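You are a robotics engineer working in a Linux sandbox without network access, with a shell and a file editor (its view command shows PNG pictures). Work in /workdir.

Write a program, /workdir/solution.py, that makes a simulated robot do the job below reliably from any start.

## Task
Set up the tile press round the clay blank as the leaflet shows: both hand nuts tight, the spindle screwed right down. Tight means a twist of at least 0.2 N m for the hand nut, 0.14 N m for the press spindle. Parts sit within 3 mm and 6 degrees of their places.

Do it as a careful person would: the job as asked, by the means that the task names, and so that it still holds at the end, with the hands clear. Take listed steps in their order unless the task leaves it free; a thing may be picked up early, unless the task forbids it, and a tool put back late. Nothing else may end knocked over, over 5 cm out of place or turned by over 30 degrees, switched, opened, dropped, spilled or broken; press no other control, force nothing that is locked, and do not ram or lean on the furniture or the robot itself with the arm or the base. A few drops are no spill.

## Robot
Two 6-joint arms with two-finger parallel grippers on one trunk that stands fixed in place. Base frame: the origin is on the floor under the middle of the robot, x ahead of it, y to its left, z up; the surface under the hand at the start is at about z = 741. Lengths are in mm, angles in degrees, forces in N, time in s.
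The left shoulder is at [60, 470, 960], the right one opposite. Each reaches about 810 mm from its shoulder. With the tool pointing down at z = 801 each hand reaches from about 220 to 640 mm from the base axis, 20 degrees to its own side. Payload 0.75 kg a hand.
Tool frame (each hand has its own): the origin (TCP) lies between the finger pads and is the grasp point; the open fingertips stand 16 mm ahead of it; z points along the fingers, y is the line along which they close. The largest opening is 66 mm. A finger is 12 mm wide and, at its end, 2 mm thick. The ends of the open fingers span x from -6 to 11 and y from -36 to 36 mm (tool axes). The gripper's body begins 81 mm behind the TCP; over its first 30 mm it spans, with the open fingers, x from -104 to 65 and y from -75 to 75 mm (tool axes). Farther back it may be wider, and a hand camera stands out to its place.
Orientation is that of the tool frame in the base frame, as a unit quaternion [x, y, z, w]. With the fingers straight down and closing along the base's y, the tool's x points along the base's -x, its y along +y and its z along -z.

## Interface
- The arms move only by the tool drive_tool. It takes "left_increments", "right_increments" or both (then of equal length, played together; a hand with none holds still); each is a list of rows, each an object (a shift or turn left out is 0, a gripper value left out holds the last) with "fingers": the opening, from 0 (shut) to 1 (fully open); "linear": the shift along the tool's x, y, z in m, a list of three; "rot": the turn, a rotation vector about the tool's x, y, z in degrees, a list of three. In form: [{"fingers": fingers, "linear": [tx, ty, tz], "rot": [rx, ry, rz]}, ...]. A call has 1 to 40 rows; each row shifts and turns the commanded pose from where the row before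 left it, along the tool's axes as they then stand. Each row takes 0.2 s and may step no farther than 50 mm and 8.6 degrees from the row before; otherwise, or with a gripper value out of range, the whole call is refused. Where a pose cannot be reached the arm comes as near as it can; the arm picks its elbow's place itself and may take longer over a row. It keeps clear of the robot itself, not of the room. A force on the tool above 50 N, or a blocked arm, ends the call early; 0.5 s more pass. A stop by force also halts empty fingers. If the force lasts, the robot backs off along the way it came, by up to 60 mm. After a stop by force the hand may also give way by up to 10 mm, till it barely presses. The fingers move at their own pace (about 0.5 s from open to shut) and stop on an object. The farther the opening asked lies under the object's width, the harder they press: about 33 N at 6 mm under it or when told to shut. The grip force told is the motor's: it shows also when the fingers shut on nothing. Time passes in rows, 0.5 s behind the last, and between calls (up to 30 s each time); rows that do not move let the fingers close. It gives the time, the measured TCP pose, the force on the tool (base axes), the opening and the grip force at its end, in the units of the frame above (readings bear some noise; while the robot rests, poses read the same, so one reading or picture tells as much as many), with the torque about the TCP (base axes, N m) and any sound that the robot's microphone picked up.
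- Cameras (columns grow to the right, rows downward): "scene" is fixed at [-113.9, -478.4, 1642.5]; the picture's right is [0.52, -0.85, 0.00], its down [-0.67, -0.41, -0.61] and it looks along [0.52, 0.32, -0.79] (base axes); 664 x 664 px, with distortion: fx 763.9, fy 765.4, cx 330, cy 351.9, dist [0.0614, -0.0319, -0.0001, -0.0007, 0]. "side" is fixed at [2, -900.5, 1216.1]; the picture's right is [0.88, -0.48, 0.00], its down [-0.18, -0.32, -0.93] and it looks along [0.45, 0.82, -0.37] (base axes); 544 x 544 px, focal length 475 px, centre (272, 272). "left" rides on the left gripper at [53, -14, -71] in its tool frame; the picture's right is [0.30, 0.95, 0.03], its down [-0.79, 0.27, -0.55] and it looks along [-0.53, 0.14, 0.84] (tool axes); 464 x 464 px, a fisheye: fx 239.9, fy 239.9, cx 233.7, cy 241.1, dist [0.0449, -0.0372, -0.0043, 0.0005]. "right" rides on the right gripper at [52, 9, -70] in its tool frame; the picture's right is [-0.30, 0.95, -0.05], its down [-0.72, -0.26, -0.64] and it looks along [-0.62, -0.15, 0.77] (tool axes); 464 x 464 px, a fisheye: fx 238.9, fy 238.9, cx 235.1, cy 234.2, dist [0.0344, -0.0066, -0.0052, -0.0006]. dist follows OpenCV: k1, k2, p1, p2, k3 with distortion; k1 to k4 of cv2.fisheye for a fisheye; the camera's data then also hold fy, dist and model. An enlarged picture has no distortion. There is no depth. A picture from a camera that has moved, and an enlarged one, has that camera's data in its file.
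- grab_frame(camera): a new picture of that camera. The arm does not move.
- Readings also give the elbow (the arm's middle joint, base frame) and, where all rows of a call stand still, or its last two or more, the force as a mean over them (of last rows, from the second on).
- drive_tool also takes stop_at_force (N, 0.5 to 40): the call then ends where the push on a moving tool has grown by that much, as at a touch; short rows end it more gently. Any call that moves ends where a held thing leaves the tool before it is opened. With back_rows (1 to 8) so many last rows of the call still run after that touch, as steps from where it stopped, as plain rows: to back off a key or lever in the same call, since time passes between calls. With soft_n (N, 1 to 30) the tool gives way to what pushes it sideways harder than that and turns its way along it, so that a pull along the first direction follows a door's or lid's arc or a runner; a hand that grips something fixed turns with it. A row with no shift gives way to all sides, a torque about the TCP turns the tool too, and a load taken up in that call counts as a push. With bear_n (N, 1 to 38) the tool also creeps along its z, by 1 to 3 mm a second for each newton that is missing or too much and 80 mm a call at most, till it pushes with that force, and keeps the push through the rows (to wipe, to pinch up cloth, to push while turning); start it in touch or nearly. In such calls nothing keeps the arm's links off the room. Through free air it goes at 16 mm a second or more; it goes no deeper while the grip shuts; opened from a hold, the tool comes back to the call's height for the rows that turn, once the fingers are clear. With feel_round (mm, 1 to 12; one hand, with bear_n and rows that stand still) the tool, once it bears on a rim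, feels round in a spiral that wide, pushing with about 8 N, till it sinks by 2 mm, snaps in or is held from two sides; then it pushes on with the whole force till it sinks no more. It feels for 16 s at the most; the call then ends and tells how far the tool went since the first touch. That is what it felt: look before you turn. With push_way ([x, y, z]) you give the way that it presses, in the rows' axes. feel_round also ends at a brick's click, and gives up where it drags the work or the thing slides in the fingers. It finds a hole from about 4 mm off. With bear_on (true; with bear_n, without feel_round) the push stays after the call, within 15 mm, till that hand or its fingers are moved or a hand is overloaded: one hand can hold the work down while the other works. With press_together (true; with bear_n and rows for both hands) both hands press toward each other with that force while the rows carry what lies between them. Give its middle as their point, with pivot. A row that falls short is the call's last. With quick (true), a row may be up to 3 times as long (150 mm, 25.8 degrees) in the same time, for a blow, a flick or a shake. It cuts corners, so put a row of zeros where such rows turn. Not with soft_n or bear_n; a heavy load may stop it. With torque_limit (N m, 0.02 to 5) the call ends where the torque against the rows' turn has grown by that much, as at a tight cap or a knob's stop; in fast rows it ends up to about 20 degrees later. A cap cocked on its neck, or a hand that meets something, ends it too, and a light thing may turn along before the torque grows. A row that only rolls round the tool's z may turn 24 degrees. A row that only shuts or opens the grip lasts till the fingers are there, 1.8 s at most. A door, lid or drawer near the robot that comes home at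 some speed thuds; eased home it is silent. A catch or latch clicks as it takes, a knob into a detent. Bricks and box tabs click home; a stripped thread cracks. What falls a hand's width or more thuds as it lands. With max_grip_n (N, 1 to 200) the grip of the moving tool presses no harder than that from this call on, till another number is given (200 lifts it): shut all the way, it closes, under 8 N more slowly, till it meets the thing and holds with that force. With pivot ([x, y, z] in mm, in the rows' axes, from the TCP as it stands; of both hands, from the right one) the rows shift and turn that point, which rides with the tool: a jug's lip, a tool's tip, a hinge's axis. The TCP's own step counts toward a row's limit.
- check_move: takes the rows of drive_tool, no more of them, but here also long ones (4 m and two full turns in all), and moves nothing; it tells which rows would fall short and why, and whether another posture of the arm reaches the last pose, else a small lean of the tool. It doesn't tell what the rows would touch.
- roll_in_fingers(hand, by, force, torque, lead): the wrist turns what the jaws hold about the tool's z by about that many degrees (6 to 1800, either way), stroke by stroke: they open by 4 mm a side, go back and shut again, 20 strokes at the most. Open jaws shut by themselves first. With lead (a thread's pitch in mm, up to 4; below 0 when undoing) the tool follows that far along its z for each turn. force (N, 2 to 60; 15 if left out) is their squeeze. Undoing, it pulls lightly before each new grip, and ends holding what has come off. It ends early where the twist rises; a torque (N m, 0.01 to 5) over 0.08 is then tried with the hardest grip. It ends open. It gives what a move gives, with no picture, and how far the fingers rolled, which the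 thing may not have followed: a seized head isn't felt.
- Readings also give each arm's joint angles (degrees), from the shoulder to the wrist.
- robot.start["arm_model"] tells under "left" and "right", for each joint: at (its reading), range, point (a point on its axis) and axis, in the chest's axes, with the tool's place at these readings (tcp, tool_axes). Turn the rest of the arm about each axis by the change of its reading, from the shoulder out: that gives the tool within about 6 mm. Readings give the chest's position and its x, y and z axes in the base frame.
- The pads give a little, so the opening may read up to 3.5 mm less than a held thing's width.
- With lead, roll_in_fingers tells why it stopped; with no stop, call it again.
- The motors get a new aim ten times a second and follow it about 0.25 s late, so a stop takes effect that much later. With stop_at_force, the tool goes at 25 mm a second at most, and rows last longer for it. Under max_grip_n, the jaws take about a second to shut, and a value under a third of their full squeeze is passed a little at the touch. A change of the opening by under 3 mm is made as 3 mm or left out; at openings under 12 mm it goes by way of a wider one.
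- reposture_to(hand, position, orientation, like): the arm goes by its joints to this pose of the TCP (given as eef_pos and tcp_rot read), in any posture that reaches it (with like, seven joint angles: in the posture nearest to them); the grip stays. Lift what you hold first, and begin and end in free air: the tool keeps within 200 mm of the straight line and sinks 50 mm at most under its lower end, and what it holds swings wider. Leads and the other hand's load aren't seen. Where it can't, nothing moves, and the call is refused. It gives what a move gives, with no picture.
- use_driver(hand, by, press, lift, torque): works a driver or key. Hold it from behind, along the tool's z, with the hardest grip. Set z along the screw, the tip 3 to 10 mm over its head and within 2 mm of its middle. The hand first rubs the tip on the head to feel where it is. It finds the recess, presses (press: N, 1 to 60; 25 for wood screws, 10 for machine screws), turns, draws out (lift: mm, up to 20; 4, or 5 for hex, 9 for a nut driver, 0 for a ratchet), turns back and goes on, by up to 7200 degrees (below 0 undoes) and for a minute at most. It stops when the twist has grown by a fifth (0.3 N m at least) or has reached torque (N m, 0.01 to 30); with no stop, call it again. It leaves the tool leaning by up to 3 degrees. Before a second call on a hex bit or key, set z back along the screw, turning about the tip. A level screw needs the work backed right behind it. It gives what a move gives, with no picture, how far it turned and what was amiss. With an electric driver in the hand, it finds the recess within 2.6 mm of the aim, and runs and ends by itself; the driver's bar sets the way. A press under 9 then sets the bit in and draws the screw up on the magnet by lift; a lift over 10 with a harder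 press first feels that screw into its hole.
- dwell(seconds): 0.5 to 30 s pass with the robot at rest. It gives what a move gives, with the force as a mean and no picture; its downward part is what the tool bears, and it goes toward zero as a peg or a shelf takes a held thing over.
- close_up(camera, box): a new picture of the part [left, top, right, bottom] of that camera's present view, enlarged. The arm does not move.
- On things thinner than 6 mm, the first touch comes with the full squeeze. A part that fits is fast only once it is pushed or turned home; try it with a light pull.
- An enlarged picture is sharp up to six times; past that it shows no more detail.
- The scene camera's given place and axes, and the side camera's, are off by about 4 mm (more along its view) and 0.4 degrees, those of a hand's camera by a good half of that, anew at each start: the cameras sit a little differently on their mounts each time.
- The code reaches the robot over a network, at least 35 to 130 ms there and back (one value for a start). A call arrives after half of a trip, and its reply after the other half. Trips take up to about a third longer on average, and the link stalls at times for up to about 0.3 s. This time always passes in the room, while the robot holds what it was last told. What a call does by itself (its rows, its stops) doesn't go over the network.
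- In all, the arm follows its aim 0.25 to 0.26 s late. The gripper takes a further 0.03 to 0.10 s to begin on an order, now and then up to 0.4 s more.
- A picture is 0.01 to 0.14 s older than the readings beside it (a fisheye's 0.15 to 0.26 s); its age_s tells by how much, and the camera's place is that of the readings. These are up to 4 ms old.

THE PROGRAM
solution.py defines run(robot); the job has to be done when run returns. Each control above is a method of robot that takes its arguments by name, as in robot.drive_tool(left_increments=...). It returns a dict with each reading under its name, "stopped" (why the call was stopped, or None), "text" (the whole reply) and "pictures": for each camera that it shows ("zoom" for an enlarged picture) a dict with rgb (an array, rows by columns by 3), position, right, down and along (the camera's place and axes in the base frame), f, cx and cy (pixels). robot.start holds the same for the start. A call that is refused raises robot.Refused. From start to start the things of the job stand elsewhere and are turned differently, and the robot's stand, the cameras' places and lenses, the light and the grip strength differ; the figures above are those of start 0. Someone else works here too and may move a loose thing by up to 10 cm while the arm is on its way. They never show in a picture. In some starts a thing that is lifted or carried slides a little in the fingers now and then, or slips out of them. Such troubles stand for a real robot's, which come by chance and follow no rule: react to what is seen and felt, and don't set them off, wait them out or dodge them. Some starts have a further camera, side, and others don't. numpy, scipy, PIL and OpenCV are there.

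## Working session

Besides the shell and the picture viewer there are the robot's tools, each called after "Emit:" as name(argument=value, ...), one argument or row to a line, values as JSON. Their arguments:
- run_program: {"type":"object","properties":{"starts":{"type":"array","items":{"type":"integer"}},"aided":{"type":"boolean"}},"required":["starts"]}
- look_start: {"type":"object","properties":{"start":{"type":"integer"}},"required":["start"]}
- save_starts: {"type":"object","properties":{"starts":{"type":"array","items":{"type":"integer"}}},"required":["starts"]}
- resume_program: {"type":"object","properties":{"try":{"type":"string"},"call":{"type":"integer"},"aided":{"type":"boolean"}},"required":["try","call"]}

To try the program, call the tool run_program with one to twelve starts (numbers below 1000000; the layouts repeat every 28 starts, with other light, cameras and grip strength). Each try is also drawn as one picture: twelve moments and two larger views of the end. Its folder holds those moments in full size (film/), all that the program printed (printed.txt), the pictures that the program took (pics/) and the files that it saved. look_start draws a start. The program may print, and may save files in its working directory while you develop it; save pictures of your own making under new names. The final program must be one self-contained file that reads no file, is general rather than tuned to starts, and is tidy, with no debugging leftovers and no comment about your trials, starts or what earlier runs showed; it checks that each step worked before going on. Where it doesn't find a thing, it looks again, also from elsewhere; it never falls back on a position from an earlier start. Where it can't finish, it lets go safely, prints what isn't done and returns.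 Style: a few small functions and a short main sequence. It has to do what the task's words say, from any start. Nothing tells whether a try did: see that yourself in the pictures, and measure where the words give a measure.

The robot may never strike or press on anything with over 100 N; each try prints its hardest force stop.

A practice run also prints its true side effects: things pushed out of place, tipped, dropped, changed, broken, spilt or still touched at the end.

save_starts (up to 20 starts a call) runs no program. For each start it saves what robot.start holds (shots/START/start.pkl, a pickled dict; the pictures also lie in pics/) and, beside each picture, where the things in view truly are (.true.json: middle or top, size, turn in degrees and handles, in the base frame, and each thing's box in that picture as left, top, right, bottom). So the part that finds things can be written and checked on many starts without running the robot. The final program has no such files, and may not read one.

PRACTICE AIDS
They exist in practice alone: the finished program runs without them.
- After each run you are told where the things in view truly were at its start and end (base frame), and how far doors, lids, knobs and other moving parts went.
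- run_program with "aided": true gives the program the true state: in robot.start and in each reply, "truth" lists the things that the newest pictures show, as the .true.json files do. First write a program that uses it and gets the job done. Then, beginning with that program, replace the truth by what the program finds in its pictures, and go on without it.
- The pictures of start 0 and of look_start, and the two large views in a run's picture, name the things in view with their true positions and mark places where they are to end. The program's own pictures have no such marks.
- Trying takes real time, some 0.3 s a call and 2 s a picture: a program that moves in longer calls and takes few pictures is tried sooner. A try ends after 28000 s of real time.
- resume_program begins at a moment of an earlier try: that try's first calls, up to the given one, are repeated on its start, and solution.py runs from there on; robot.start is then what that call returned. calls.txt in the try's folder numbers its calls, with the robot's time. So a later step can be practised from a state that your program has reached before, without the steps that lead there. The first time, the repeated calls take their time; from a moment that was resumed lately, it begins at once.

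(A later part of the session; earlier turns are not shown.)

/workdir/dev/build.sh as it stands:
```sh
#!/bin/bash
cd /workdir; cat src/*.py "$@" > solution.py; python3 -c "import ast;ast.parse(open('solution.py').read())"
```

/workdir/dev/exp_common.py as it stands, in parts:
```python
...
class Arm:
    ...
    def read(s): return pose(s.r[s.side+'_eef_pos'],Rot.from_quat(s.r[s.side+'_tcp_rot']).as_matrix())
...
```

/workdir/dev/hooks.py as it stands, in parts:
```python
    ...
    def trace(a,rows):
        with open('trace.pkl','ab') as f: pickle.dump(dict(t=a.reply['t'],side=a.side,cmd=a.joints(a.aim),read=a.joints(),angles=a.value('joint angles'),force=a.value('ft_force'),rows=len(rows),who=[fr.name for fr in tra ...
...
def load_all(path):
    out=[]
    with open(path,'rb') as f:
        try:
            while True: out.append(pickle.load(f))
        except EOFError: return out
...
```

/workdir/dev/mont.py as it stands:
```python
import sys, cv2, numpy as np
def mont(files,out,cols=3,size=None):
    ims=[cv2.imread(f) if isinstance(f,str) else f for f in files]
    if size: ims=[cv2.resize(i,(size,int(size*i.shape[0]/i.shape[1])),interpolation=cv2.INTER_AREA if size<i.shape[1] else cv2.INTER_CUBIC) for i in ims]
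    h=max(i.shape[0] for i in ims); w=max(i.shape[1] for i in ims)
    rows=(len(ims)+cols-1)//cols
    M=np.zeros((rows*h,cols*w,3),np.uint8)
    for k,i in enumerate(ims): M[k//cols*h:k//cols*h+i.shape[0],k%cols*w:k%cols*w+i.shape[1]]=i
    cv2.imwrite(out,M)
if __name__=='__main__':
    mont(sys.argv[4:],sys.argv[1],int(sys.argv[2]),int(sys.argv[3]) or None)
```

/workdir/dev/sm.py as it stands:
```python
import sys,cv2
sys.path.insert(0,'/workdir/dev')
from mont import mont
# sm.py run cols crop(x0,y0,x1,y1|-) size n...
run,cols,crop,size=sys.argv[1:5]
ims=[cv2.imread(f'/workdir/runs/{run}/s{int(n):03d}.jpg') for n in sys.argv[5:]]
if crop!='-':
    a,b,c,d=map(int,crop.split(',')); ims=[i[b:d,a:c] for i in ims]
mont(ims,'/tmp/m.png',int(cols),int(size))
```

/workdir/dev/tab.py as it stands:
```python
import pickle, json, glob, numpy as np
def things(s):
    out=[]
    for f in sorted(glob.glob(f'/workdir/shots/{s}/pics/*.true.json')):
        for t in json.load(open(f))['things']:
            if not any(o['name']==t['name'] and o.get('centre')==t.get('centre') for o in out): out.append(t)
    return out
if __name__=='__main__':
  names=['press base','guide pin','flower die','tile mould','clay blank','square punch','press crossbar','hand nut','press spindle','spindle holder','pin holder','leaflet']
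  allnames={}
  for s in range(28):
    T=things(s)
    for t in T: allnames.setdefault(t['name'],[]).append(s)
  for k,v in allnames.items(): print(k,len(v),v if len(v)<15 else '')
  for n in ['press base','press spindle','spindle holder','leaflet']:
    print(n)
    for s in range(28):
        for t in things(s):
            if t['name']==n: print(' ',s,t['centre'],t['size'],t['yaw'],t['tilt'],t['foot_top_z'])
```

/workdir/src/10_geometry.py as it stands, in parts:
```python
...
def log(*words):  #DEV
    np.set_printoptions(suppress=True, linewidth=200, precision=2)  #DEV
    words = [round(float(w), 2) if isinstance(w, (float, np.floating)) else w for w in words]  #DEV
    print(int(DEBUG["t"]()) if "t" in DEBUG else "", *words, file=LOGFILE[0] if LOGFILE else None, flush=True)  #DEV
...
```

View /tmp/v/plan14.png

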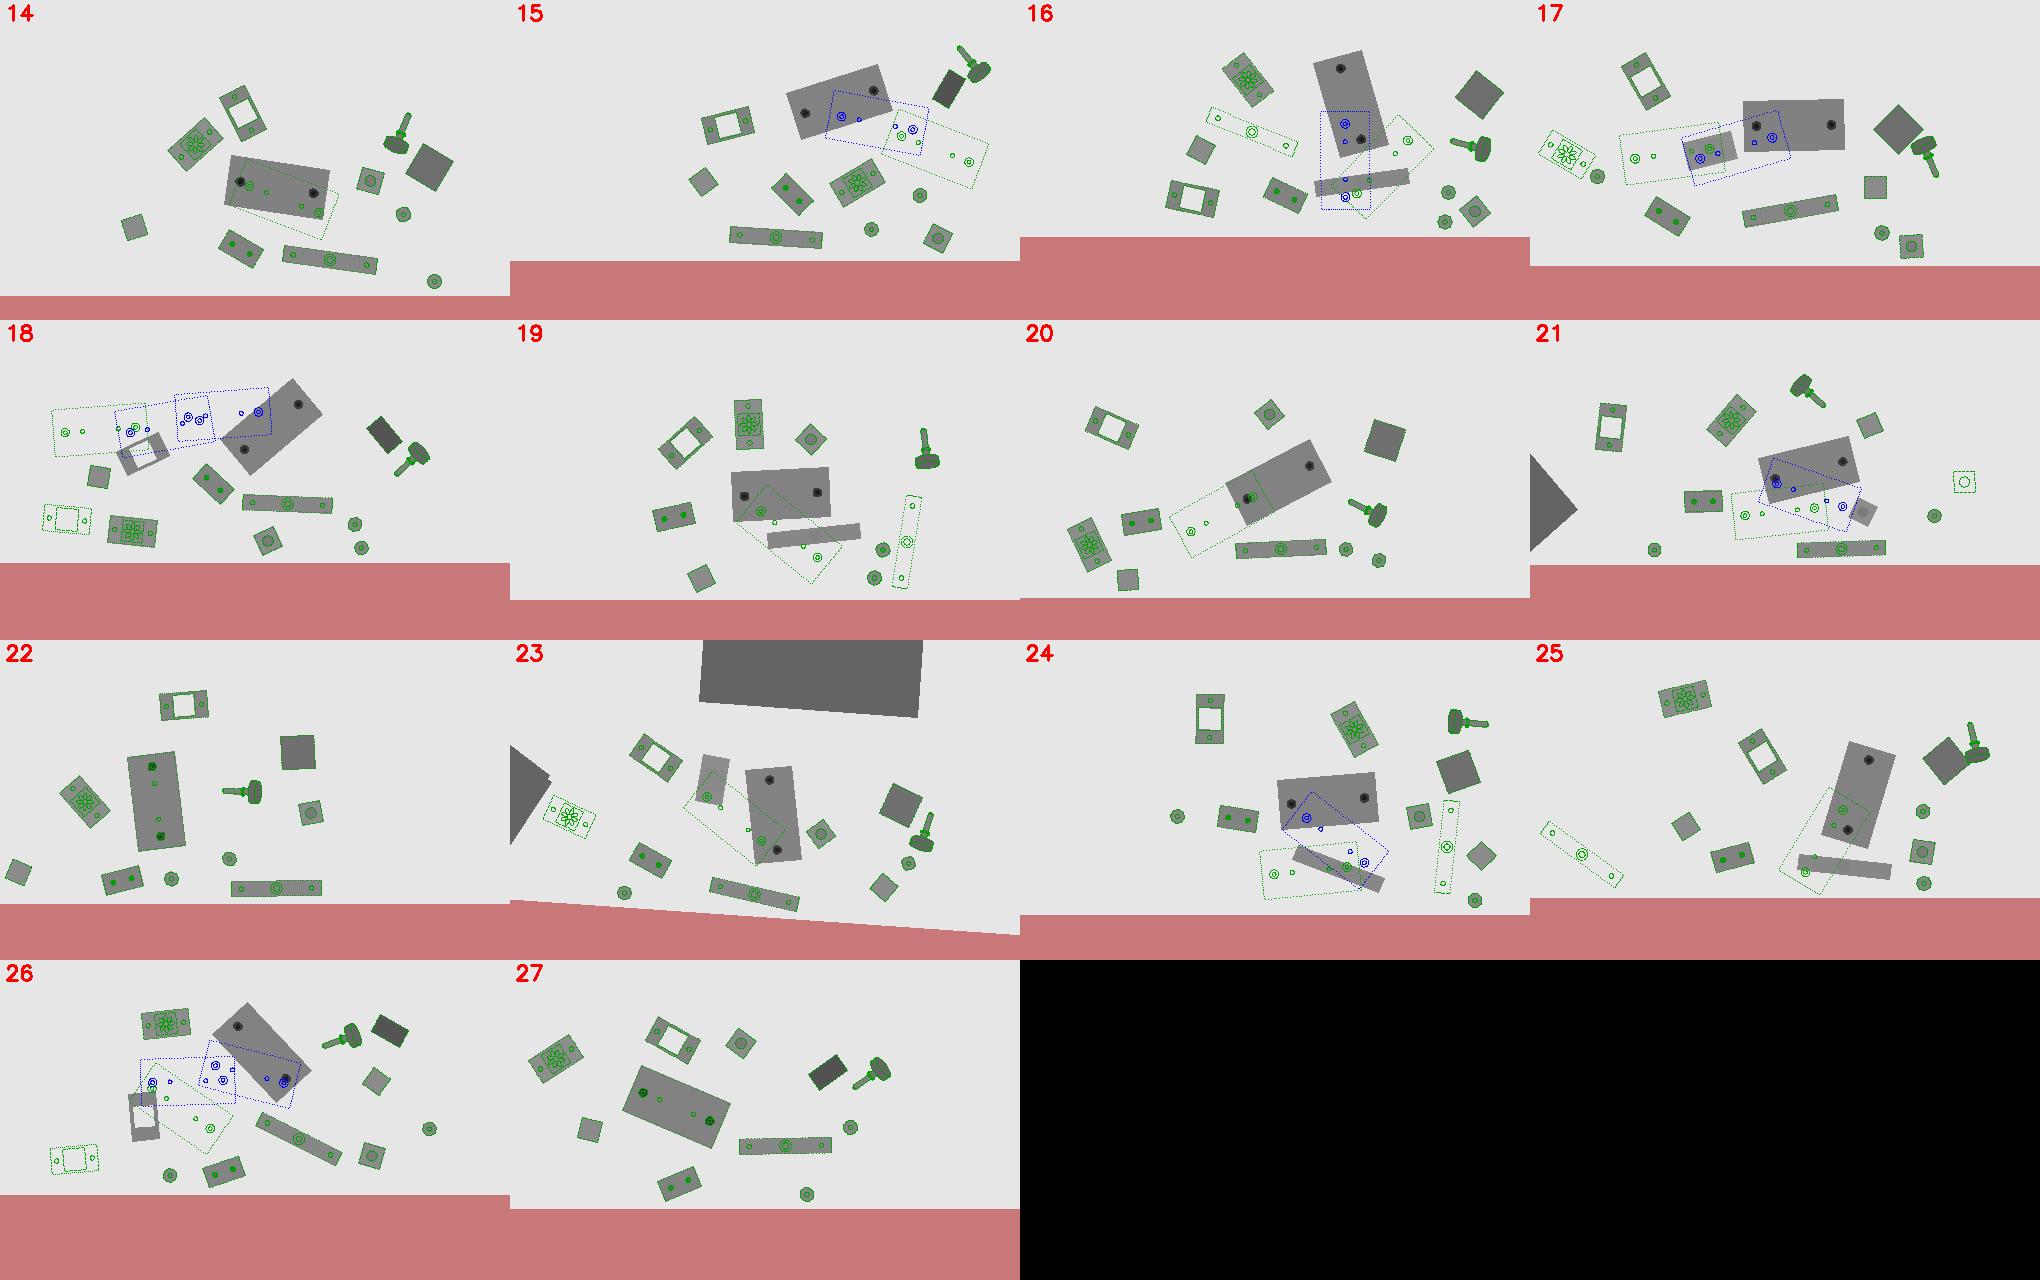

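```bash
cd /workdir && dev/build.sh dev/hooks.py && (nohup bash -c 'for i in $(seq 1 200); do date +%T; free -m | sed -n 2p; ps aux --sort=-rss | head -4 | cut -c1-150; sleep 20; done' > /tmp/mon.txt 2>&1 &)
```

```text
(no output)
```

Emit:
run_program(
  starts=[0,2,4,7,9,12,18,26],
  aided=true,
)

```text
start 0: the program ran to its end; ended at 1240 s after 773 calls; force stops 0; side effects: none; picture: runs/022_start0/film.png
truly, at the start (base frame, mm): press base middle [530.0, -102.0, 799.0], turned 172.0 degrees; guide pin middle [388.0, -100.0, 767.0], turned -105.0 degrees; guide pin middle [362.0, -126.0, 767.0], turned 76.0 degrees; flower die middle [413.0, 75.0, 747.0], turned 64.0 degrees; tile mould middle [474.0, 247.0, 750.0], turned 147.0 degrees; clay blank middle [409.0, -344.0, 746.0], turned 69.0 degrees; square punch middle [566.0, -225.0, 754.0], turned -171.0 degrees; press crossbar middle [409.0, -240.0, 750.0], turned -163.0 degrees; hand nut middle [277.0, -315.0, 748.0], turned 38.0 degrees; hand nut middle [303.0, 222.0, 748.0], turned 13.0 degrees; press spindle middle [655.0, -404.0, 756.0], turned -132.0 degrees; spindle holder middle [516.0, -387.0, 760.0], turned -62.0 degrees; pin holder middle [375.0, -113.0, 750.0], turned -134.0 degrees; folded orange t-shirt middle [407.0, 430.0, 770.0]; folded orange t-shirt middle [403.0, 422.0, 750.0]; leaflet middle [769.0, -45.0, 884.0], turned -96.0 degrees
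truly, at the end (base frame, mm): press base middle [407.0, -230.0, 799.0], turned -146.0 degrees; guide pin middle [378.0, -250.0, 770.0], turned 1.0 degrees; guide pin middle [436.0, -210.0, 770.0], turned -179.0 degrees; flower die middle [408.0, -230.0, 767.0], turned -146.0 degrees; tile mould middle [408.0, -230.0, 779.0], turned 35.0 degrees; clay blank middle [407.0, -230.0, 779.0], turned -145.0 degrees; square punch middle [408.0, -230.0, 797.0], turned 34.0 degrees; press crossbar middle [407.0, -230.0, 841.0], turned 34.0 degrees; hand nut middle [349.0, -270.0, 854.0], turned 166.0 degrees; hand nut middle [464.0, -191.0, 854.0], turned -75.0 degrees; press spindle middle [407.0, -230.0, 848.0], turned -46.0 degrees; folded orange t-shirt middle [407.0, 430.0, 770.0]; folded orange t-shirt middle [403.0, 422.0, 750.0]; spindle holder middle [516.0, -387.0, 760.0], turned -62.0 degrees
The press is set up.

start 2: the program ran to its end; ended at 960 s after 594 calls; force stops 0; side effects: none; picture: runs/022_start2/film.png
truly, at the start (base frame, mm): press base middle [516.0, 187.0, 809.0], turned -8.0 degrees; guide pin middle [341.0, 418.0, 775.0], turned -4.0 degrees; guide pin middle [359.0, 383.0, 775.0], turned 127.0 degrees; flower die middle [640.0, 383.0, 754.0], turned 45.0 degrees; tile mould middle [484.0, 373.0, 757.0], turned 30.0 degrees; clay blank middle [411.0, 478.0, 753.0], turned 66.0 degrees; square punch middle [429.0, -41.0, 761.0], turned 175.0 degrees; press crossbar middle [351.0, 141.0, 757.0], turned 101.0 degrees; hand nut middle [413.0, 23.0, 755.0], turned -125.0 degrees; hand nut middle [321.0, -67.0, 755.0], turned 172.0 degrees; press spindle middle [550.0, 27.0, 763.0], turned 158.0 degrees;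 spindle holder middle [542.0, -77.0, 767.0], turned -122.0 degrees; pin holder middle [350.0, 401.0, 757.0], turned -62.0 degrees; folded orange t-shirt middle [518.0, 708.0, 777.0]; folded orange t-shirt middle [519.0, 699.0, 757.0]
truly, at the end (base frame, mm): press base middle [400.0, 217.0, 809.0], turned -12.0 degrees; guide pin middle [364.0, 225.0, 778.0], turned -45.0 degrees; guide pin middle [437.0, 208.0, 778.0], turned -1.0 degrees; flower die middle [400.0, 216.0, 775.0], turned -13.0 degrees; tile mould middle [401.0, 216.0, 788.0], turned 167.0 degrees; clay blank middle [401.0, 217.0, 787.0], turned 167.0 degrees; square punch middle [401.0, 217.0, 806.0], turned -103.0 degrees; press crossbar middle [399.0, 217.0, 852.0], turned 167.0 degrees; hand nut middle [328.0, 233.0, 866.0], turned 94.0 degrees; hand nut middle [472.0, 201.0, 866.0], turned -7.0 degrees; press spindle middle [399.0, 217.0, 860.0], turned -41.0 degrees; pin holder middle [349.0, 402.0, 757.0], turned -63.0 degrees; folded orange t-shirt middle [518.0, 708.0, 777.0]; folded orange t-shirt middle [519.0, 699.0, 757.0]
The press is set up.

start 4: the program ran to its end; ended at 1072 s after 629 calls; force stops 0; side effects: none; picture: runs/022_start4/film.png
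truly, at the start (base frame, mm): press base middle [411.0, 57.0, 794.0], turned 114.0 degrees; guide pin middle [256.0, 241.0, 761.0], turned -128.0 degrees; guide pin middle [270.0, 206.0, 761.0], turned -109.0 degrees; flower die middle [468.0, 279.0, 741.0], turned 65.0 degrees; tile mould middle [570.0, 84.0, 744.0], turned -163.0 degrees; clay blank middle [433.0, 434.0, 740.0], turned -168.0 degrees; square punch middle [580.0, -144.0, 748.0], turned 172.0 degrees; press crossbar middle [253.0, -94.0, 744.0], turned 104.0 degrees; hand nut middle [334.0, -119.0, 742.0], turned -103.0 degrees; hand nut middle [354.0, -233.0, 742.0], turned -85.0 degrees; press spindle middle [490.0, -192.0, 750.0], turned 139.0 degrees; pin holder middle [263.0, 224.0, 744.0], turned -68.0 degrees; spindle holder middle [498.0, -137.0, 754.0], turned -100.0 degrees
truly, at the end (base frame, mm): press base middle [374.0, 30.0, 794.0], turned 87.0 degrees; guide pin middle [372.0, -5.0, 764.0], turned -82.0 degrees; guide pin middle [376.0, 67.0, 764.0], turned 76.0 degrees; flower die middle [374.0, 31.0, 762.0], turned -93.0 degrees; tile mould middle [373.0, 32.0, 773.0], turned 87.0 degrees; clay blank middle [374.0, 30.0, 773.0], turned -3.0 degrees; square punch middle [372.0, 33.0, 791.0], turned 177.0 degrees; press crossbar middle [374.0, 31.0, 835.0], turned -93.0 degrees; hand nut middle [378.0, 101.0, 849.0], turned -144.0 degrees; hand nut middle [371.0, -40.0, 849.0], turned -179.0 degrees; press spindle middle [374.0, 31.0, 843.0], turned 145.0 degrees; folded orange t-shirt middle [357.0, 632.0, 764.0]; folded orange t-shirt middle [353.0, 625.0, 744.0]; pin holder middle [262.0, 225.0, 744.0], turned -68.0 degrees
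Trying again, as the spindle is not where it was.
The press is set up.

start 7: the program ran to its end; ended at 1197 s after 773 calls; force stops 0; side effects: none; picture: runs/022_start7/film.png
truly, at the start (base frame, mm): press base middle [480.0, 13.0, 793.0], turned -88.0 degrees; guide pin middle [332.0, 142.0, 759.0], turned -80.0 degrees; guide pin middle [340.0, 103.0, 759.0], turned 2.0 degrees; flower die middle [604.0, 34.0, 738.0], turned 134.0 degrees; tile mould middle [481.0, 163.0, 741.0], turned -6.0 degrees; clay blank middle [387.0, 270.0, 737.0], turned 135.0 degrees; square punch middle [613.0, -77.0, 745.0], turned 92.0 degrees; press crossbar middle [352.0, -126.0, 741.0], turned 62.0 degrees; hand nut middle [452.0, -195.0, 739.0], turned 93.0 degrees; hand nut middle [332.0, -269.0, 739.0], turned 142.0 degrees; press spindle middle [499.0, -269.0, 747.0], turned -65.0 degrees; spindle holder middle [554.0, -256.0, 751.0], turned -57.0 degrees; pin holder middle [336.0, 122.0, 741.0], turned -79.0 degrees
truly, at the end (base frame, mm): press base middle [498.0, 193.0, 793.0], turned -100.0 degrees; guide pin middle [505.0, 229.0, 762.0], turned 169.0 degrees; guide pin middle [492.0, 156.0, 762.0], turned 69.0 degrees; flower die middle [499.0, 193.0, 759.0], turned 80.0 degrees; tile mould middle [499.0, 192.0, 772.0], turned -100.0 degrees; clay blank middle [499.0, 192.0, 771.0], turned 170.0 degrees; square punch middle [498.0, 192.0, 790.0], turned 170.0 degrees; press crossbar middle [498.0, 193.0, 835.0], turned -101.0 degrees; hand nut middle [485.0, 121.0, 850.0], turned 87.0 degrees; hand nut middle [512.0, 265.0, 850.0], turned 175.0 degrees; press spindle middle [498.0, 193.0, 843.0], turned 179.0 degrees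; folded orange t-shirt middle [435.0, 523.0, 761.0]; folded orange t-shirt middle [437.0, 515.0, 741.0]
Trying again, as the spindle did not stay where it was laid.
The press is set up.

start 9: the program ran to its end; ended at 1337 s after 799 calls; force stops 0; side effects: none; picture: runs/022_start9/film.png
truly, at the start (base frame, mm): press base middle [518.0, 22.0, 799.0], turned -91.0 degrees; guide pin middle [327.0, 292.0, 765.0], turned -62.0 degrees; guide pin middle [346.0, 257.0, 765.0], turned -62.0 degrees; flower die middle [570.0, 299.0, 744.0], turned 83.0 degrees; tile mould middle [427.0, 273.0, 747.0], turned 124.0 degrees; clay blank middle [346.0, 421.0, 743.0], turned 148.0 degrees; square punch middle [613.0, -166.0, 751.0], turned 158.0 degrees; press crossbar middle [334.0, 61.0, 747.0], turned 110.0 degrees; hand nut middle [357.0, -79.0, 745.0], turned -10.0 degrees; hand nut middle [283.0, -160.0, 745.0], turned 157.0 degrees; press spindle middle [393.0, -158.0, 753.0], turned 105.0 degrees; pin holder middle [336.0, 275.0, 747.0], turned -62.0 degrees; spindle holder middle [521.0, -135.0, 772.0], turned -96.0 degrees
truly, at the end (base frame, mm): press base middle [457.0, 138.0, 799.0], turned -131.0 degrees; guide pin middle [433.0, 109.0, 768.0], turned 106.0 degrees; guide pin middle [482.0, 166.0, 768.0], turned 83.0 degrees; flower die middle [457.0, 137.0, 766.0], turned -131.0 degrees; tile mould middle [457.0, 137.0, 778.0], turned -131.0 degrees; clay blank middle [456.0, 138.0, 777.0], turned 49.0 degrees; square punch middle [458.0, 137.0, 797.0], turned 140.0 degrees; press crossbar middle [457.0, 137.0, 843.0], turned -131.0 degrees; hand nut middle [505.0, 195.0, 857.0], turned 166.0 degrees; hand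 nut middle [408.0, 82.0, 857.0], turned -149.0 degrees; press spindle middle [320.0, -13.0, 753.0], turned -84.0 degrees; folded orange t-shirt middle [405.0, 673.0, 767.0]; folded orange t-shirt middle [405.0, 664.0, 747.0]; pin holder middle [335.0, 277.0, 747.0], turned -62.0 degrees
Trying again, as the clay is not where it was.
Trying again, as the fingers did not get hold of the nut.
Trying again, as the right arm was stopped: stopped in row 13 (right hand): the held thing left the tool; the commanded pose is now the measured one.
Trying again, as the fingers did not get hold of the spindle.
Trying again, as the fingers did not get hold of the spindle.
Trying again, as the fingers did not get hold of the spindle.
Trying again, as the fingers did not get hold of the spindle.
Trying again, as the fingers did not get hold of the spindle.
Given up, as there is no end of trouble with the spindle. Not done: spindle.

start 12: the program ran to its end; ended at 1361 s after 829 calls; force stops 0; side effects: none; picture: runs/022_start12/film.png
truly, at the start (base frame, mm): press base middle [509.0, -152.0, 803.0], turned -98.0 degrees; guide pin middle [427.0, 129.0, 771.0], turned 76.0 degrees; guide pin middle [446.0, 97.0, 771.0], turned 146.0 degrees; flower die middle [569.0, 37.0, 751.0], turned 97.0 degrees; tile mould middle [542.0, 252.0, 754.0], turned -26.0 degrees; clay blank middle [328.0, -385.0, 750.0], turned -25.0 degrees; square punch middle [421.0, -348.0, 758.0], turned -171.0 degrees; press crossbar middle [360.0, -145.0, 754.0], turned -97.0 degrees; hand nut middle [368.0, -284.0, 752.0], turned -108.0 degrees; hand nut middle [394.0, 261.0, 752.0], turned -168.0 degrees; press spindle middle [707.0, -325.0, 760.0], turned -74.0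 degrees; pin holder middle [436.0, 113.0, 754.0], turned -60.0 degrees; spindle holder middle [579.0, -348.0, 763.0], turned -147.0 degrees
truly, at the end (base frame, mm): press base middle [476.0, -205.0, 803.0], turned -114.0 degrees; guide pin middle [463.0, -237.0, 774.0], turned -35.0 degrees; guide pin middle [491.0, -172.0, 774.0], turned 177.0 degrees; flower die middle [477.0, -205.0, 771.0], turned -113.0 degrees; tile mould middle [478.0, -204.0, 783.0], turned -113.0 degrees; clay blank middle [477.0, -206.0, 783.0], turned -114.0 degrees; square punch middle [478.0, -204.0, 801.0], turned 68.0 degrees; press crossbar middle [354.0, -167.0, 754.0], turned 97.0 degrees; hand nut middle [368.0, -284.0, 752.0], turned -108.0 degrees; hand nut middle [394.0, 261.0, 752.0], turned -168.0 degrees; press spindle middle [707.0, -325.0, 760.0], turned -74.0 degrees; folded orange t-shirt middle [519.0, 493.0, 774.0]; folded orange t-shirt middle [514.0, 486.0, 754.0]
Trying again, as the left arm was stopped: stopped in row 6 (left hand): the held thing left the tool; the commanded pose is now the measured one.
Trying again, as the mould is not where it was.
Trying again, as the crossbar does not go in.
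Trying again, as the crossbar does not go in.
Trying again, as the crossbar does not go in.
Trying again, as the crossbar does not go in.
Trying again, as the crossbar does not go in.
Trying again, as the crossbar does not go in.
Given up, as there is no end of trouble with the crossbar. Not done: crossbar, nut, nut, spindle.

start 18: the program ran to its end; ended at 596 s after 356 calls; force stops 1, the hardest at 50 N; side effects: none; picture: runs/022_start18/film.png
truly, at the start (base frame, mm): press base middle [565.0, -4.0, 796.0], turned 130.0 degrees; guide pin middle [463.0, 126.0, 763.0], turned 115.0 degrees; guide pin middle [438.0, 98.0, 763.0], turned 44.0 degrees; flower die middle [356.0, 274.0, 743.0], turned 84.0 degrees; tile mould middle [511.0, 253.0, 746.0], turned -65.0 degrees; clay blank middle [465.0, 341.0, 742.0], turned 80.0 degrees; square punch middle [337.0, 3.0, 750.0], turned 25.0 degrees; press crossbar middle [411.0, -36.0, 746.0], turned 88.0 degrees; hand nut middle [370.0, -171.0, 744.0], turned -81.0 degrees; hand nut middle [323.0, -184.0, 744.0], turned -34.0 degrees; press spindle middle [493.0, -278.0, 752.0], turned -47.0 degrees; spindle holder middle [549.0, -230.0, 770.0], turned 130.0 degrees; pin holder middle [451.0, 112.0, 746.0], turned -133.0 degrees
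truly, at the end (base frame, mm): press base middle [546.0, 323.0, 796.0], turned 91.0 degrees; guide pin middle [546.0, 359.0, 766.0], turned -168.0 degrees; guide pin middle [547.0, 287.0, 766.0], turned 57.0 degrees; flower die middle [547.0, 323.0, 764.0], turned 91.0 degrees; tile mould middle [547.0, 322.0, 775.0], turned -89.0 degrees; clay blank middle [546.0, 324.0, 775.0], turned -179.0 degrees; square punch middle [337.0, 3.0, 750.0], turned 25.0 degrees; press crossbar middle [411.0, -36.0, 746.0], turned 88.0 degrees; hand nut middle [370.0, -171.0, 744.0], turned -81.0 degrees; hand nut middle [323.0, -184.0, 744.0], turned -34.0 degrees; press spindle middle [493.0, -278.0, 752.0], turned -47.0 degrees; folded orange t-shirt middle [398.0, 581.0, 767.0]; folded orange t-shirt middle [393.0, 574.0, 747.0]
Trying again, as the left arm was stopped: stopped in row 1 (left hand): the force on the tool passed its limit at 50 N (the readings are from after the stop); the commanded pose is now the measured one.
Given up, as the clay is nowhere to be seen. Not done: clay, punch, crossbar, nut, nut, spindle.

start 26: the program ran to its end; ended at 1271 s after 784 calls; force stops 0; side effects: none; picture: runs/022_start26/film.png
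truly, at the start (base frame, mm): press base middle [594.0, 15.0, 806.0], turned 43.0 degrees; guide pin middle [349.0, 109.0, 774.0], turned -71.0 degrees; guide pin middle [362.0, 74.0, 774.0], turned -71.0 degrees; flower die middle [651.0, 207.0, 753.0], turned 96.0 degrees; tile mould middle [466.0, 251.0, 757.0], turned 5.0 degrees; clay blank middle [536.0, -214.0, 752.0], turned -35.0 degrees; square punch middle [387.0, -205.0, 760.0], turned 163.0 degrees; press crossbar middle [421.0, -59.0, 756.0], turned -117.0 degrees; hand nut middle [348.0, 199.0, 755.0], turned 124.0 degrees; hand nut middle [441.0, -320.0, 755.0], turned 125.0 degrees; press spindle middle [618.0, -140.0, 762.0], turned -70.0 degrees; pin holder middle [355.0, 91.0, 757.0], turned -71.0 degrees; spindle holder middle [637.0, -241.0, 780.0], turned -29.0 degrees
truly, at the end (base frame, mm): press base middle [445.0, 233.0, 806.0], turned 125.0 degrees; guide pin middle [425.0, 261.0, 777.0], turned -179.0 degrees; guide pin middle [466.0, 203.0, 777.0], turned 32.0 degrees; flower die middle [445.0, 232.0, 774.0], turned -55.0 degrees; tile mould middle [445.0, 231.0, 786.0], turned -55.0 degrees; clay blank middle [444.0, 232.0, 785.0], turned 35.0 degrees; square punch middle [446.0, 231.0, 804.0], turned 126.0 degrees; press crossbar middle [445.0, 232.0, 847.0], turned -56.0 degrees; hand nut middle [405.0, 291.0, 861.0], turned -43.0 degrees; hand nut middle [485.0, 175.0, 861.0], turned -176.0 degrees; press spindle middle [445.0, 232.0, 855.0], turned -1.0 degrees; folded orange t-shirt middle [446.0, 500.0, 777.0]; folded orange t-shirt middle [437.0, 499.0, 757.0]
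Trying again, as the left arm was stopped: stopped in row 7 (left hand): the held thing left the tool; the commanded pose is now the measured one.
Trying again, as the right arm was stopped: stopped in row 9 (right hand): the held thing left the tool; the commanded pose is now the measured one.
The press is set up.
```

```bash
cd /workdir; grep -A4 -m3 "" /tmp/mon.txt | head -0; awk 'NR%60==2||NR%60==4' /tmp/mon.txt | cut -c1-130 | head -8; for s in 0 2 4 7 9 12 18 26; do echo "== $s"; grep -E "drag|post " runs/022_start$s/log.txt | cut -c1-130 | grep -v " drags "; done
```

```text
Mem:            3984         354        3447          13         407        3630
Mem:            3984        2853         826          13         529        1131
Mem:            3984        2292        1452          13         466        1692
Mem:            3984        2300        1440          13         472        1684
== 0
163 drag grasp 0.16 1 lean 5.35 along 0.99 [   0. -120.    0.]
183 post 16.6
189 dragged [-19.84 -85.53  -0.88   1.19   0.07   5.44] 16.8 [-3.4 11.5  0.8]
207 drag error [-12.37  16.71   1.55   0.07  -0.38  -7.58] turn 38.95
207 drag grasp 0.08 1 lean 0.38 along -0.99 [-98.99 -98.99   0.  ]
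227 post 16.6
234 dragged [-95.17 -91.25  -1.37   0.77  -1.12   1.13] 16.8 [ 9.   6.9 -2.8]
248 drag error [-2.54 -1.41  0.05  0.02 -0.37 -0.11] turn 12.03
== 2
140 drag grasp 0.09 0 lean 0.21 along -0.99 [-125.57   33.65    0.  ]
161 post 17.4
166 dragged [-114.22   41.1    -2.11   -0.16   -0.68    1.87] 17.6 [ 9.4 -1.1 -7.7]
181 drag error [ 0.4   3.17  0.45 -0.27 -0.2  -1.15] turn -3.61
== 4
74 drag grasp 0.49 1 lean 9.89 along -0.99 [-86.93 -23.29   0.  ]
118 post 16.5
123 dragged [-67.96 -38.8   -6.73  -0.76   0.17  -2.85] 16.8 [10.1  3.2 -7.8]
144 drag error [  6.93 -12.36   0.63  -0.45  -0.03   1.24] turn -28.83
== 7
136 drag grasp 0.18 0 lean 5.06 along -1.0 [  0. 140.   0.]
155 post 17.1
161 dragged [-20.52 100.5   -0.39  -1.19  -0.13  -4.64] 17.5 [ -0.1 -12.8  -2.7]
177 drag error [-13.3  -23.26   0.94  -0.06  -0.31   4.04] turn -1.38
177 drag grasp 0.05 0 lean 0.31 along 1.0 [ 70.   121.24   0.  ]
194 post 17.1
200 dragged [49.02 67.48 -0.57 -1.41  0.91 -5.21] 17.8 [-6.1 -9.6  3.9]
214 drag error [ -7.43 -41.42   0.77  -0.34  -0.32   3.39] turn -18.78
== 9
71 drag grasp 0.34 0 lean 15.06 along 1.0 [ 31.06 115.91   0.  ]
124 post 17.5
130 dragged [12.74 84.02 -1.15 -0.69  0.35 -3.48] 17.7 [ 2.7 -8.9 -6.3]
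144 drag error [-10.4  -14.87  -0.31  -0.45   0.     1.64] turn -6.71
144 drag grasp 1.12 0 lean 25.45 along -0.99 [-115.91   31.06    0.  ]
169 post 17.3
174 dragged [-106.64   41.05   -5.94    0.46   -0.48    0.5 ] 17.5 [ 6.9 -3.  -1.6]
188 drag error [-4.05 14.52 -0.02 -0.34  0.09  3.51] turn -37.18
== 12
71 drag grasp 0.07 1 lean 0.25 along 0.99 [-45.   -77.94   0.  ]
121 post 16.4
125 dragged [-51.91 -47.69  -0.37   1.15  -0.5    3.59] 16.7 [ 7.  13.5 -7. ]
142 drag error [-6.75 18.32  0.58  0.16 -0.17 -7.92] turn -9.27
== 18
140 drag grasp 0.92 0 lean 25.13 along 1.0 [ 70.   121.24   0.  ]
159 post 16.2
165 dragged [39.74 77.27 -0.96 -0.13  0.49 -5.37] 16.6 [  0.6 -11.   -4.6]
181 drag error [ -9.05 -31.18   0.65  -0.2    0.04  13.95] turn -35.51
181 drag grasp 0.45 0 lean 14.97 along -1.0 [  0. 140.   0.]
204 post 16.6
210 dragged [-23.15  87.83  -0.98  -1.03   0.34  -6.32] 16.9 [  0.3 -14.6  -0.3]
227 drag error [-15.88 -33.22  -0.07  -0.21  -0.12   4.01] turn -9.84
227 drag grasp 0.06 0 lean 5.19 along 1.0 [ 28.47 106.25   0.  ]
245 post 16.5
250 dragged [11.72 60.55 -0.7  -1.16  0.68 -4.91] 16.8 [-1.2 -9.5 -2.2]
265 drag error [ -8.42 -27.85  -0.3   -0.21  -0.13   0.94] turn -12.34
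265 drag grasp 0.02 0 lean 5.14 along 1.0 [  0. 140.   0.]
283 post 16.6
289 dragged [-8.72 86.36 -1.07 -1.6   0.27 -5.15] 17.1 [  1.7 -13.3  -6.2]
304 drag error [ -6.83 -28.38  -0.3   -0.26  -0.19   0.08] turn -0.3
== 26
179 drag grasp 4.02 0 lean 50.04 along -0.23 [-86.6  50.    0. ]
205 post 13.9
210 dragged [-78.13  59.76  -0.33  -0.67  -0.04   1.73] 14.6 [10.7 -5.8 -1.4]
227 drag error [-0.67 16.3   0.5  -0.03 -0.08 -0.39] turn 32.84
227 drag grasp 0.51 0 lean 15.07 along -1.0 [-36.23 135.23   0.  ]
253 post 16.4
259 dragged [-56.91  82.93  -1.01  -1.85  -0.48  -5.49] 17.1 [  5.  -16.5  -0.7]
275 drag error [-18.74 -37.41   0.95   0.02  -0.04   4.47] turn 16.0
275 drag grasp 0.07 0 lean 0.05 along -0.99 [-98.99  98.99   0.  ]
296 post 16.4
302 dragged [-99.85  81.93  -0.71  -1.11  -0.47  -1.47] 16.7 [  7.9 -10.4  -3.7]
317 drag error [-3.49 -9.06  1.44  0.04 -0.12  6.84] turn 21.02
```

```bash
cd /workdir && cat > dev/st.py <<'E'
import sys,re,glob
# compact insertion statistics
for d in sorted(sum([glob.glob(f'/workdir/runs/{a}*') for a in sys.argv[1:]],[]),key=lambda p:(p.split('_')[0],int(p.split('start')[1]))):
    o=d.split('/')[-1].replace('_start',':')+' '; cur=''
    for l in open(d+'/log.txt'):
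        w=l.split()
        if len(w)<2: continue
        if w[1]=='lined': cur+='L'
        elif w[1]=='felt' and 'feel_round' in l: cur+='f'
        elif w[1]=='TROUBLE': cur+='!'
        elif w[1]=='mounted': o+=f'{w[2][:3]}:{cur}{w[3][1:]} '; cur=''
        elif w[1]=='twists': v=[float(x) for x in re.findall(r'\[(.*?)\]',l)[0].split()]; o+=f'T{max(v):.2f}/{len(v)-1} '
    print(o+cur)
E
python3 dev/st.py 022
```

```text
022:0 pin:L.63 pin:L.37 die:L.73 mou:L.76 cla:L.76 pun:L.7 cro:Lf.78 nut:Lf.65 T0.43/3 nut:LfLf.65 T0.46/3 spi:Lf.49 T0.73/7 
022:2 pin:L.67 pin:L.63 die:L.75 mou:L.81 cla:L.79 pun:L.61 cro:Lf.8 nut:Lf.71 T0.43/3 nut:L.62 T0.42/4 spi:LfL.29 T0.43/6 
022:4 pin:Lf.39 pin:L.59 die:L.71 mou:L.8 cla:L.79 pun:Lf.36 cro:L.81 nut:Lf.72 T0.44/5 nut:Lf.65 T0.40/4 spi:!L.66 T0.53/8 
022:7 pin:L.63 pin:L.57 die:L.76 mou:L.79 cla:L.8 pun:L.74 cro:L.85 nut:L.76 T0.41/4 nut:L.76 T0.50/5 spi:!L.45 T0.50/10 
022:9 pin:Lf.65 pin:L.64 die:L.75 mou:L.83 cla:!L.78 pun:L.68 cro:L.84 nut:Lf.59 T0.41/12 nut:!LfLfLf.65 T0.42/5 !!!!!!
022:12 pin:L.61 pin:L.57 die:!L.7 mou:!L.91 cla:L.76 pun:L.63 LfLfLfLf!LfLfLfLf!LfLfLfLf!LfLfLfLf!LfLfLfLf!LfLfLfLf!
022:18 pin:Lf.66 pin:Lf.64 die:L.74 mou:L.9 L!
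022:26 pin:!L.37 pin:L.56 die:L.66 mou:L.75 cla:L.62 pun:L.63 cro:!L.71 nut:L.68 T0.44/3 nut:L.58 T0.45/3 spi:L.41 T0.45/7 
```

```bash
cd /workdir && grep -A26 "MARK step 4" runs/022_start18/log.txt | grep -v snap | cut -c1-200; grep -B8 -A3 TROUBLE runs/022_start18/log.txt | grep -v snap | cut -c1-200; cat > /tmp/a.py <<'E'
exec(open('/workdir/dev/off.py').read())
T=load_all('/workdir/runs/022_start18/trace.pkl')
for b in T:
    if 465<b['t']<500: print(b['t'],b['who'][-3:],b['rows'],b['read'],b['force'],b['tip'])
E
python3 /tmp/a.py
```

```text
475 MARK step 4 clay
475 plan clay 0.0 now 0.0 direct 0.0 arm 0 goal [547.28 317.95 778.62] lean 0.02 0.03 w 40.41
482 locate clay 0.75 [-0.34  0.72 -1.09  0.01  0.01 -0.01]
484    lower [-0.19  1.17 -0.99 -0.05  0.1  -0.16]
485 locate clay 0.76 [-0.31 -0.13 -0.12 -0.   -0.03 -0.13]
486    lower [ 0.08  0.76  0.15 -0.01  0.06 -0.13]
487 locate clay 0.73 [ 0.03  0.15  0.1   0.   -0.04 -0.06]
487 pick clay off [ 0.12  0.9   0.25 -0.01  0.03 -0.19]
489 gripped 40.0 40.41 3.3
492 hold clay 0.33 [ 0.6   0.12  0.04  0.06 -0.09 -0.18] 0.81 [-2.13  0.21 -2.45  0.14  0.87 -0.28]
497 hold clay 0.62 [ 0.16 -0.04 -0.1  -0.06 -0.37 -0.3 ] 0.68 [-0.03  0.07  0.22  0.03 -1.98  0.18]
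497 locate base 0.64 [-0.12 -0.13  0.15 -0.13  0.08  0.08]
499    lower [-0.73 -0.05 -2.03  0.02 -0.07 -0.17]
501    lower [-0.23  0.08  0.19  0.17 -0.24  0.16]
501 lined 4.23 [-0.09 -0.22 10.03  0.24  0.17 -0.16] [-0.8  0.7  1.7]
503 TROUBLE the left arm was stopped: stopped in row 1 (left hand): the force on the tool passed its limit at 50 N (the readings are from after the stop); the commanded pose is now the measured one
503    TRUTH clay blank [546.0, 324.0, 775.0] -179.0 0 [770.0, 780.0] {}
520 search clay 150 0.02
589 search clay 2000 0.37
589 GIVEN UP Traceback (most recent call last):
  File "solution.py", line 1504, in run
497 hold clay 0.62 [ 0.16 -0.04 -0.1  -0.06 -0.37 -0.3 ] 0.68 [-0.03  0.07  0.22  0.03 -1.98  0.18]
497 locate base 0.64 [-0.12 -0.13  0.15 -0.13  0.08  0.08]
499    lower [-0.73 -0.05 -2.03  0.02 -0.07 -0.17]
501    lower [-0.23  0.08  0.19  0.17 -0.24  0.16]
501 lined 4.23 [-0.09 -0.22 10.03  0.24  0.17 -0.16] [-0.8  0.7  1.7]
503 TROUBLE the left arm was stopped: stopped in row 1 (left hand): the force on the tool passed its limit at 50 N (the readings are from after the stop); the commanded pose is now the measured one
503    TRUTH clay blank [546.0, 324.0, 775.0] -179.0 0 [770.0, 780.0] {}
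520 search clay 150 0.02
589 search clay 2000 0.37
465.9 ['lower', 'go', 'follow'] 5 [ -15.5    39.96   76.56   -2.44   63.82 -104.42] [-1.2  0.3 -0.4] [547.21 317.43 799.29]
469.7 ['insert', 'press_home', 'bear'] 16 [ -15.53   42.87   77.01   -2.34   60.49 -104.38] [ 0.9 -0.8  5.9] [548.09 317.29 771.32]
472.8 ['mount', 'let_go', 'grip'] 1 [ -15.54   42.92   76.85   -2.25   60.96 -104.43] [-2.2  0.1  0.2] [547.32 317.77 771.6 ]
474.6 ['let_go', 'line', 'follow'] 6 [ -15.51   38.72   75.5    -2.21   67.08 -104.46] [ 1.3  0.1 -2.7] [544.85 318.84 815.28]
477.1 ['pick', 'reach_for', 'grip'] 1 [ -15.5    38.65   75.41   -2.1    67.19 -104.51] [ 2.  -0.4 -1.3] [545.29 319.15 816.38]
480.9 ['travel', 'go', 'follow'] 16 [-16.57  29.47 100.36  -1.85  50.95  -4.72] [ 3.5 -1.7 -2.2] [466.11 339.25 781.43]
484.2 ['lower', 'go', 'follow'] 7 [-16.96  33.01 100.72  -1.73  46.72  -5.43] [ 0.4 -0.6  2.3] [466.72 336.3  753.31]
486.8 ['lower', 'go', 'follow'] 4 [-16.92  34.76 100.92  -1.79  44.77  -5.21] [ 0.2 -0.4  1. ] [466.14 336.58 739.36]
489.6 ['fetch', 'pick', 'grip'] 1 [-16.75  35.   101.04  -2.08  44.84  -4.94] [-1.7  0.4  2.3] [464.3  337.72 737.15]
491.6 ['pick', 'line', 'follow'] 7 [-16.67  31.32 100.67  -2.37  49.42  -4.77] [ 0.2  0.1 -3. ] [463.09 337.84 766.37]
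496.9 ['travel', 'go', 'follow'] 17 [ -16.37   39.63   75.34   -0.9    66.15 -105.51] [-5.1  1.5 -0.1] [545.99 315.19 807.9 ]
499.9 ['lower', 'go', 'follow'] 4 [ -15.98   41.08   75.57   -1.49   64.24 -105.16] [ 0.2 -0.5  0.6] [548.14 316.05 793.86]
```

```bash
cd /workdir && grep -A75 "MARK step 6" runs/022_start12/log.txt | cut -c1-200 | grep -v "   lower"
```

```text
522 MARK step 6 crossbar
522 plan crossbar 0.0 now 0.0 direct 0.0 arm 1 goal [ 473.44 -202.74  835.34] lean 0.17 0.33 w 29.83
530 locate crossbar 0.89 [ 0.65 -0.86  0.09  0.04 -0.04  0.04]
530    snap 76
533 locate crossbar 0.85 [ 0.03  0.51 -0.05  0.1  -0.01 -0.04]
533    snap 77
536 locate crossbar 0.86 [ 0.06 -0.05  0.31 -0.07 -0.02  0.08]
536    snap 78
536 pick crossbar off [ 0.15  0.99  1.19  0.19 -0.27 -0.02]
537 gripped 29.5 29.83 32.8
540 hold crossbar 0.76 [-0.3  -0.4  -0.25 -0.01 -0.19 -0.13] 0.76 [-0.23 -0.36 -0.44  0.06 -0.13 -0.05]
540    snap 79
548 hold crossbar 0.85 [ 0.02  0.07 -0.1  -0.   -0.25 -0.12] 0.85 [ 0.04  0.08 -0.14 -0.03 -0.29 -0.12]
548    snap 80
548 locate base 0.71 [ 0.44  0.12 -1.67  0.31  0.13 -0.19]
548    snap 81
551 lined 26.57 [ 0.51  0.5  31.42 -0.1   0.02  0.08] [-1.2 -0.3 -0.1]
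556 felt {'seconds': np.float64(3.6437456984615393)} [-0.16  0.96 26.83 -0.11  0.17 -0.05] [-2.1 -0.6  7.2] 
557 locate base 0.71 [ 0.47  0.17 -3.85  0.01 -0.07  0.3 ]
557    snap 82
557 seen [ 0.12  0.72 30.68 -0.17  0.13 -0.35]
567 felt {'feel_round': 4} [ 2.91 -1.36  4.97 -0.38 -2.84  0.38] [1.6 0.5 5.9] the right tool went : [-2.5, -0.9, -25.6] / row 1 (right hand): SANK
568 locate base 0.62 [ 0.11 -0.45  0.22  0.07 -0.15  0.33]
568    snap 83
568 seen [ 2.29 -1.37  4.76 -0.5  -2.96  0.06]
571 hold crossbar 0.71 [ 0.11  0.01 -0.14  0.02  1.14  0.02] 0.83 [ 0.32 -0.16 -0.12  0.3   2.27 -0.06]
571    snap 84
571 locate base 0.73 [-0.13  0.26 -0.5  -0.09  0.18 -0.35]
571    snap 85
573 lined 26.57 [-0.2  -0.24 33.12 -0.02  0.26 -0.04] [-0.8 -0.4 -0.7]
578 felt {'seconds': np.float64(3.6437456984615393)} [-0.1  -0.12 31.    0.14  0.29  0.04] [-1.9 -1.   5. ] 
579 locate base 0.75 [ 0.12 -0.28 -0.83  0.08 -0.03  0.02]
579    snap 86
579 seen [-0.48 -0.35 31.82  0.15  0.2   0.02]
586 felt {'feel_round': 4} [ 0.51 -0.95  5.93 -0.02  0.05  0.26] [-1.9 -0.9  3.8] the right tool went : [-1.2, -0.7, -25.6] / row 1 (right hand): SANK
587 locate base 0.62 [ 0.1  -0.01  0.74  0.02  0.14 -0.06]
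587    snap 87
587 seen [ 0.59 -1.27  5.19  0.11  0.08  0.32]
591 hold crossbar 0.83 [-0.12  0.1  -0.05 -0.04 -0.51  0.2 ] 0.81 [-0.13  0.11 -0.04 -0.07 -0.6   0.18]
591    snap 88
591 locate base 0.74 [-0.09 -0.15 -1.09 -0.04 -0.14 -0.  ]
591    snap 89
593 lined 26.57 [-0.   -0.16 32.46  0.   -0.14  0.03] [ 0.5  0.3 -0.7]
597 felt {'seconds': np.float64(3.6437456984615393)} [ 0.38 -0.65 31.08 -0.09 -0.07  0.12] [-4.8 -2.2  9.8] 
598 locate base 0.75 [ 0.43  0.14 -0.29  0.03 -0.01  0.04]
598    snap 90
598 seen [ 0.62 -1.   31.36 -0.08 -0.11  0.08]
606 felt {'feel_round': 4} [ 2.8  -1.21  6.9   0.28 -1.51 -0.  ] [ 0.1 -1.2  4.8] the right tool went : [-1.1, -1.5, -24.6] / row 1 (right hand): SANK
607 locate base 0.63 [-0.09 -0.09  0.88  0.06 -0.09  0.17]
607    snap 91
607 seen [ 2.54 -1.06  6.02  0.21 -1.6  -0.17]
611 hold crossbar 0.83 [ 0.16  0.02 -0.07 -0.01  0.92 -0.  ] 0.83 [ 0.21  0.06 -0.15 -0.1   1.07  0.03]
611    snap 92
611 locate base 0.75 [ 0.31  0.05 -2.14 -0.02  0.11  0.22]
611    snap 93
613 lined 26.57 [-0.39 -0.11 33.9   0.15  0.08  0.05] [0.  0.1 1.9]
617 felt {'seconds': np.float64(3.6437456984615393)} [-0.49 -0.02 33.72  0.12  0.25  0.05] [-1.  -0.1  6. ] 
618 locate base 0.75 [-0.46 -0.16  0.65 -0.   -0.02 -0.3 ]
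618    snap 94
618 seen [-0.83  0.38 33.07  0.1   0.24  0.35]
627 felt {'feel_round': 4} [ 1.3  -1.16  7.23 -0.52 -1.73 -0.03] [-1.4 -0.2  3.5] the right tool went : [-2.1, -0.7, -25.8] / row 1 (right hand): SANK
628 locate base 0.63 [-0.02 -0.52  0.2  -0.08  0.03 -0.2 ]
628    snap 95
628 seen [ 1.   -1.42  7.02 -0.52 -1.65  0.17]
631 TROUBLE the crossbar does not go in
631    TRUTH press crossbar [476.0, -206.0, 886.0] 66.0 1 [877.0, 895.0] {}
641 hold crossbar 0.63 [ 0.28  0.03  0.4   0.22 -0.29  0.01] 0.84 [ 0.2  -0.1   2.15  0.05  1.83  0.18]
641    snap 96
```

```bash
cd /workdir && python3 dev/sm.py 022_start12 3 - 640 81 82 87
```

```text
(no output)
```

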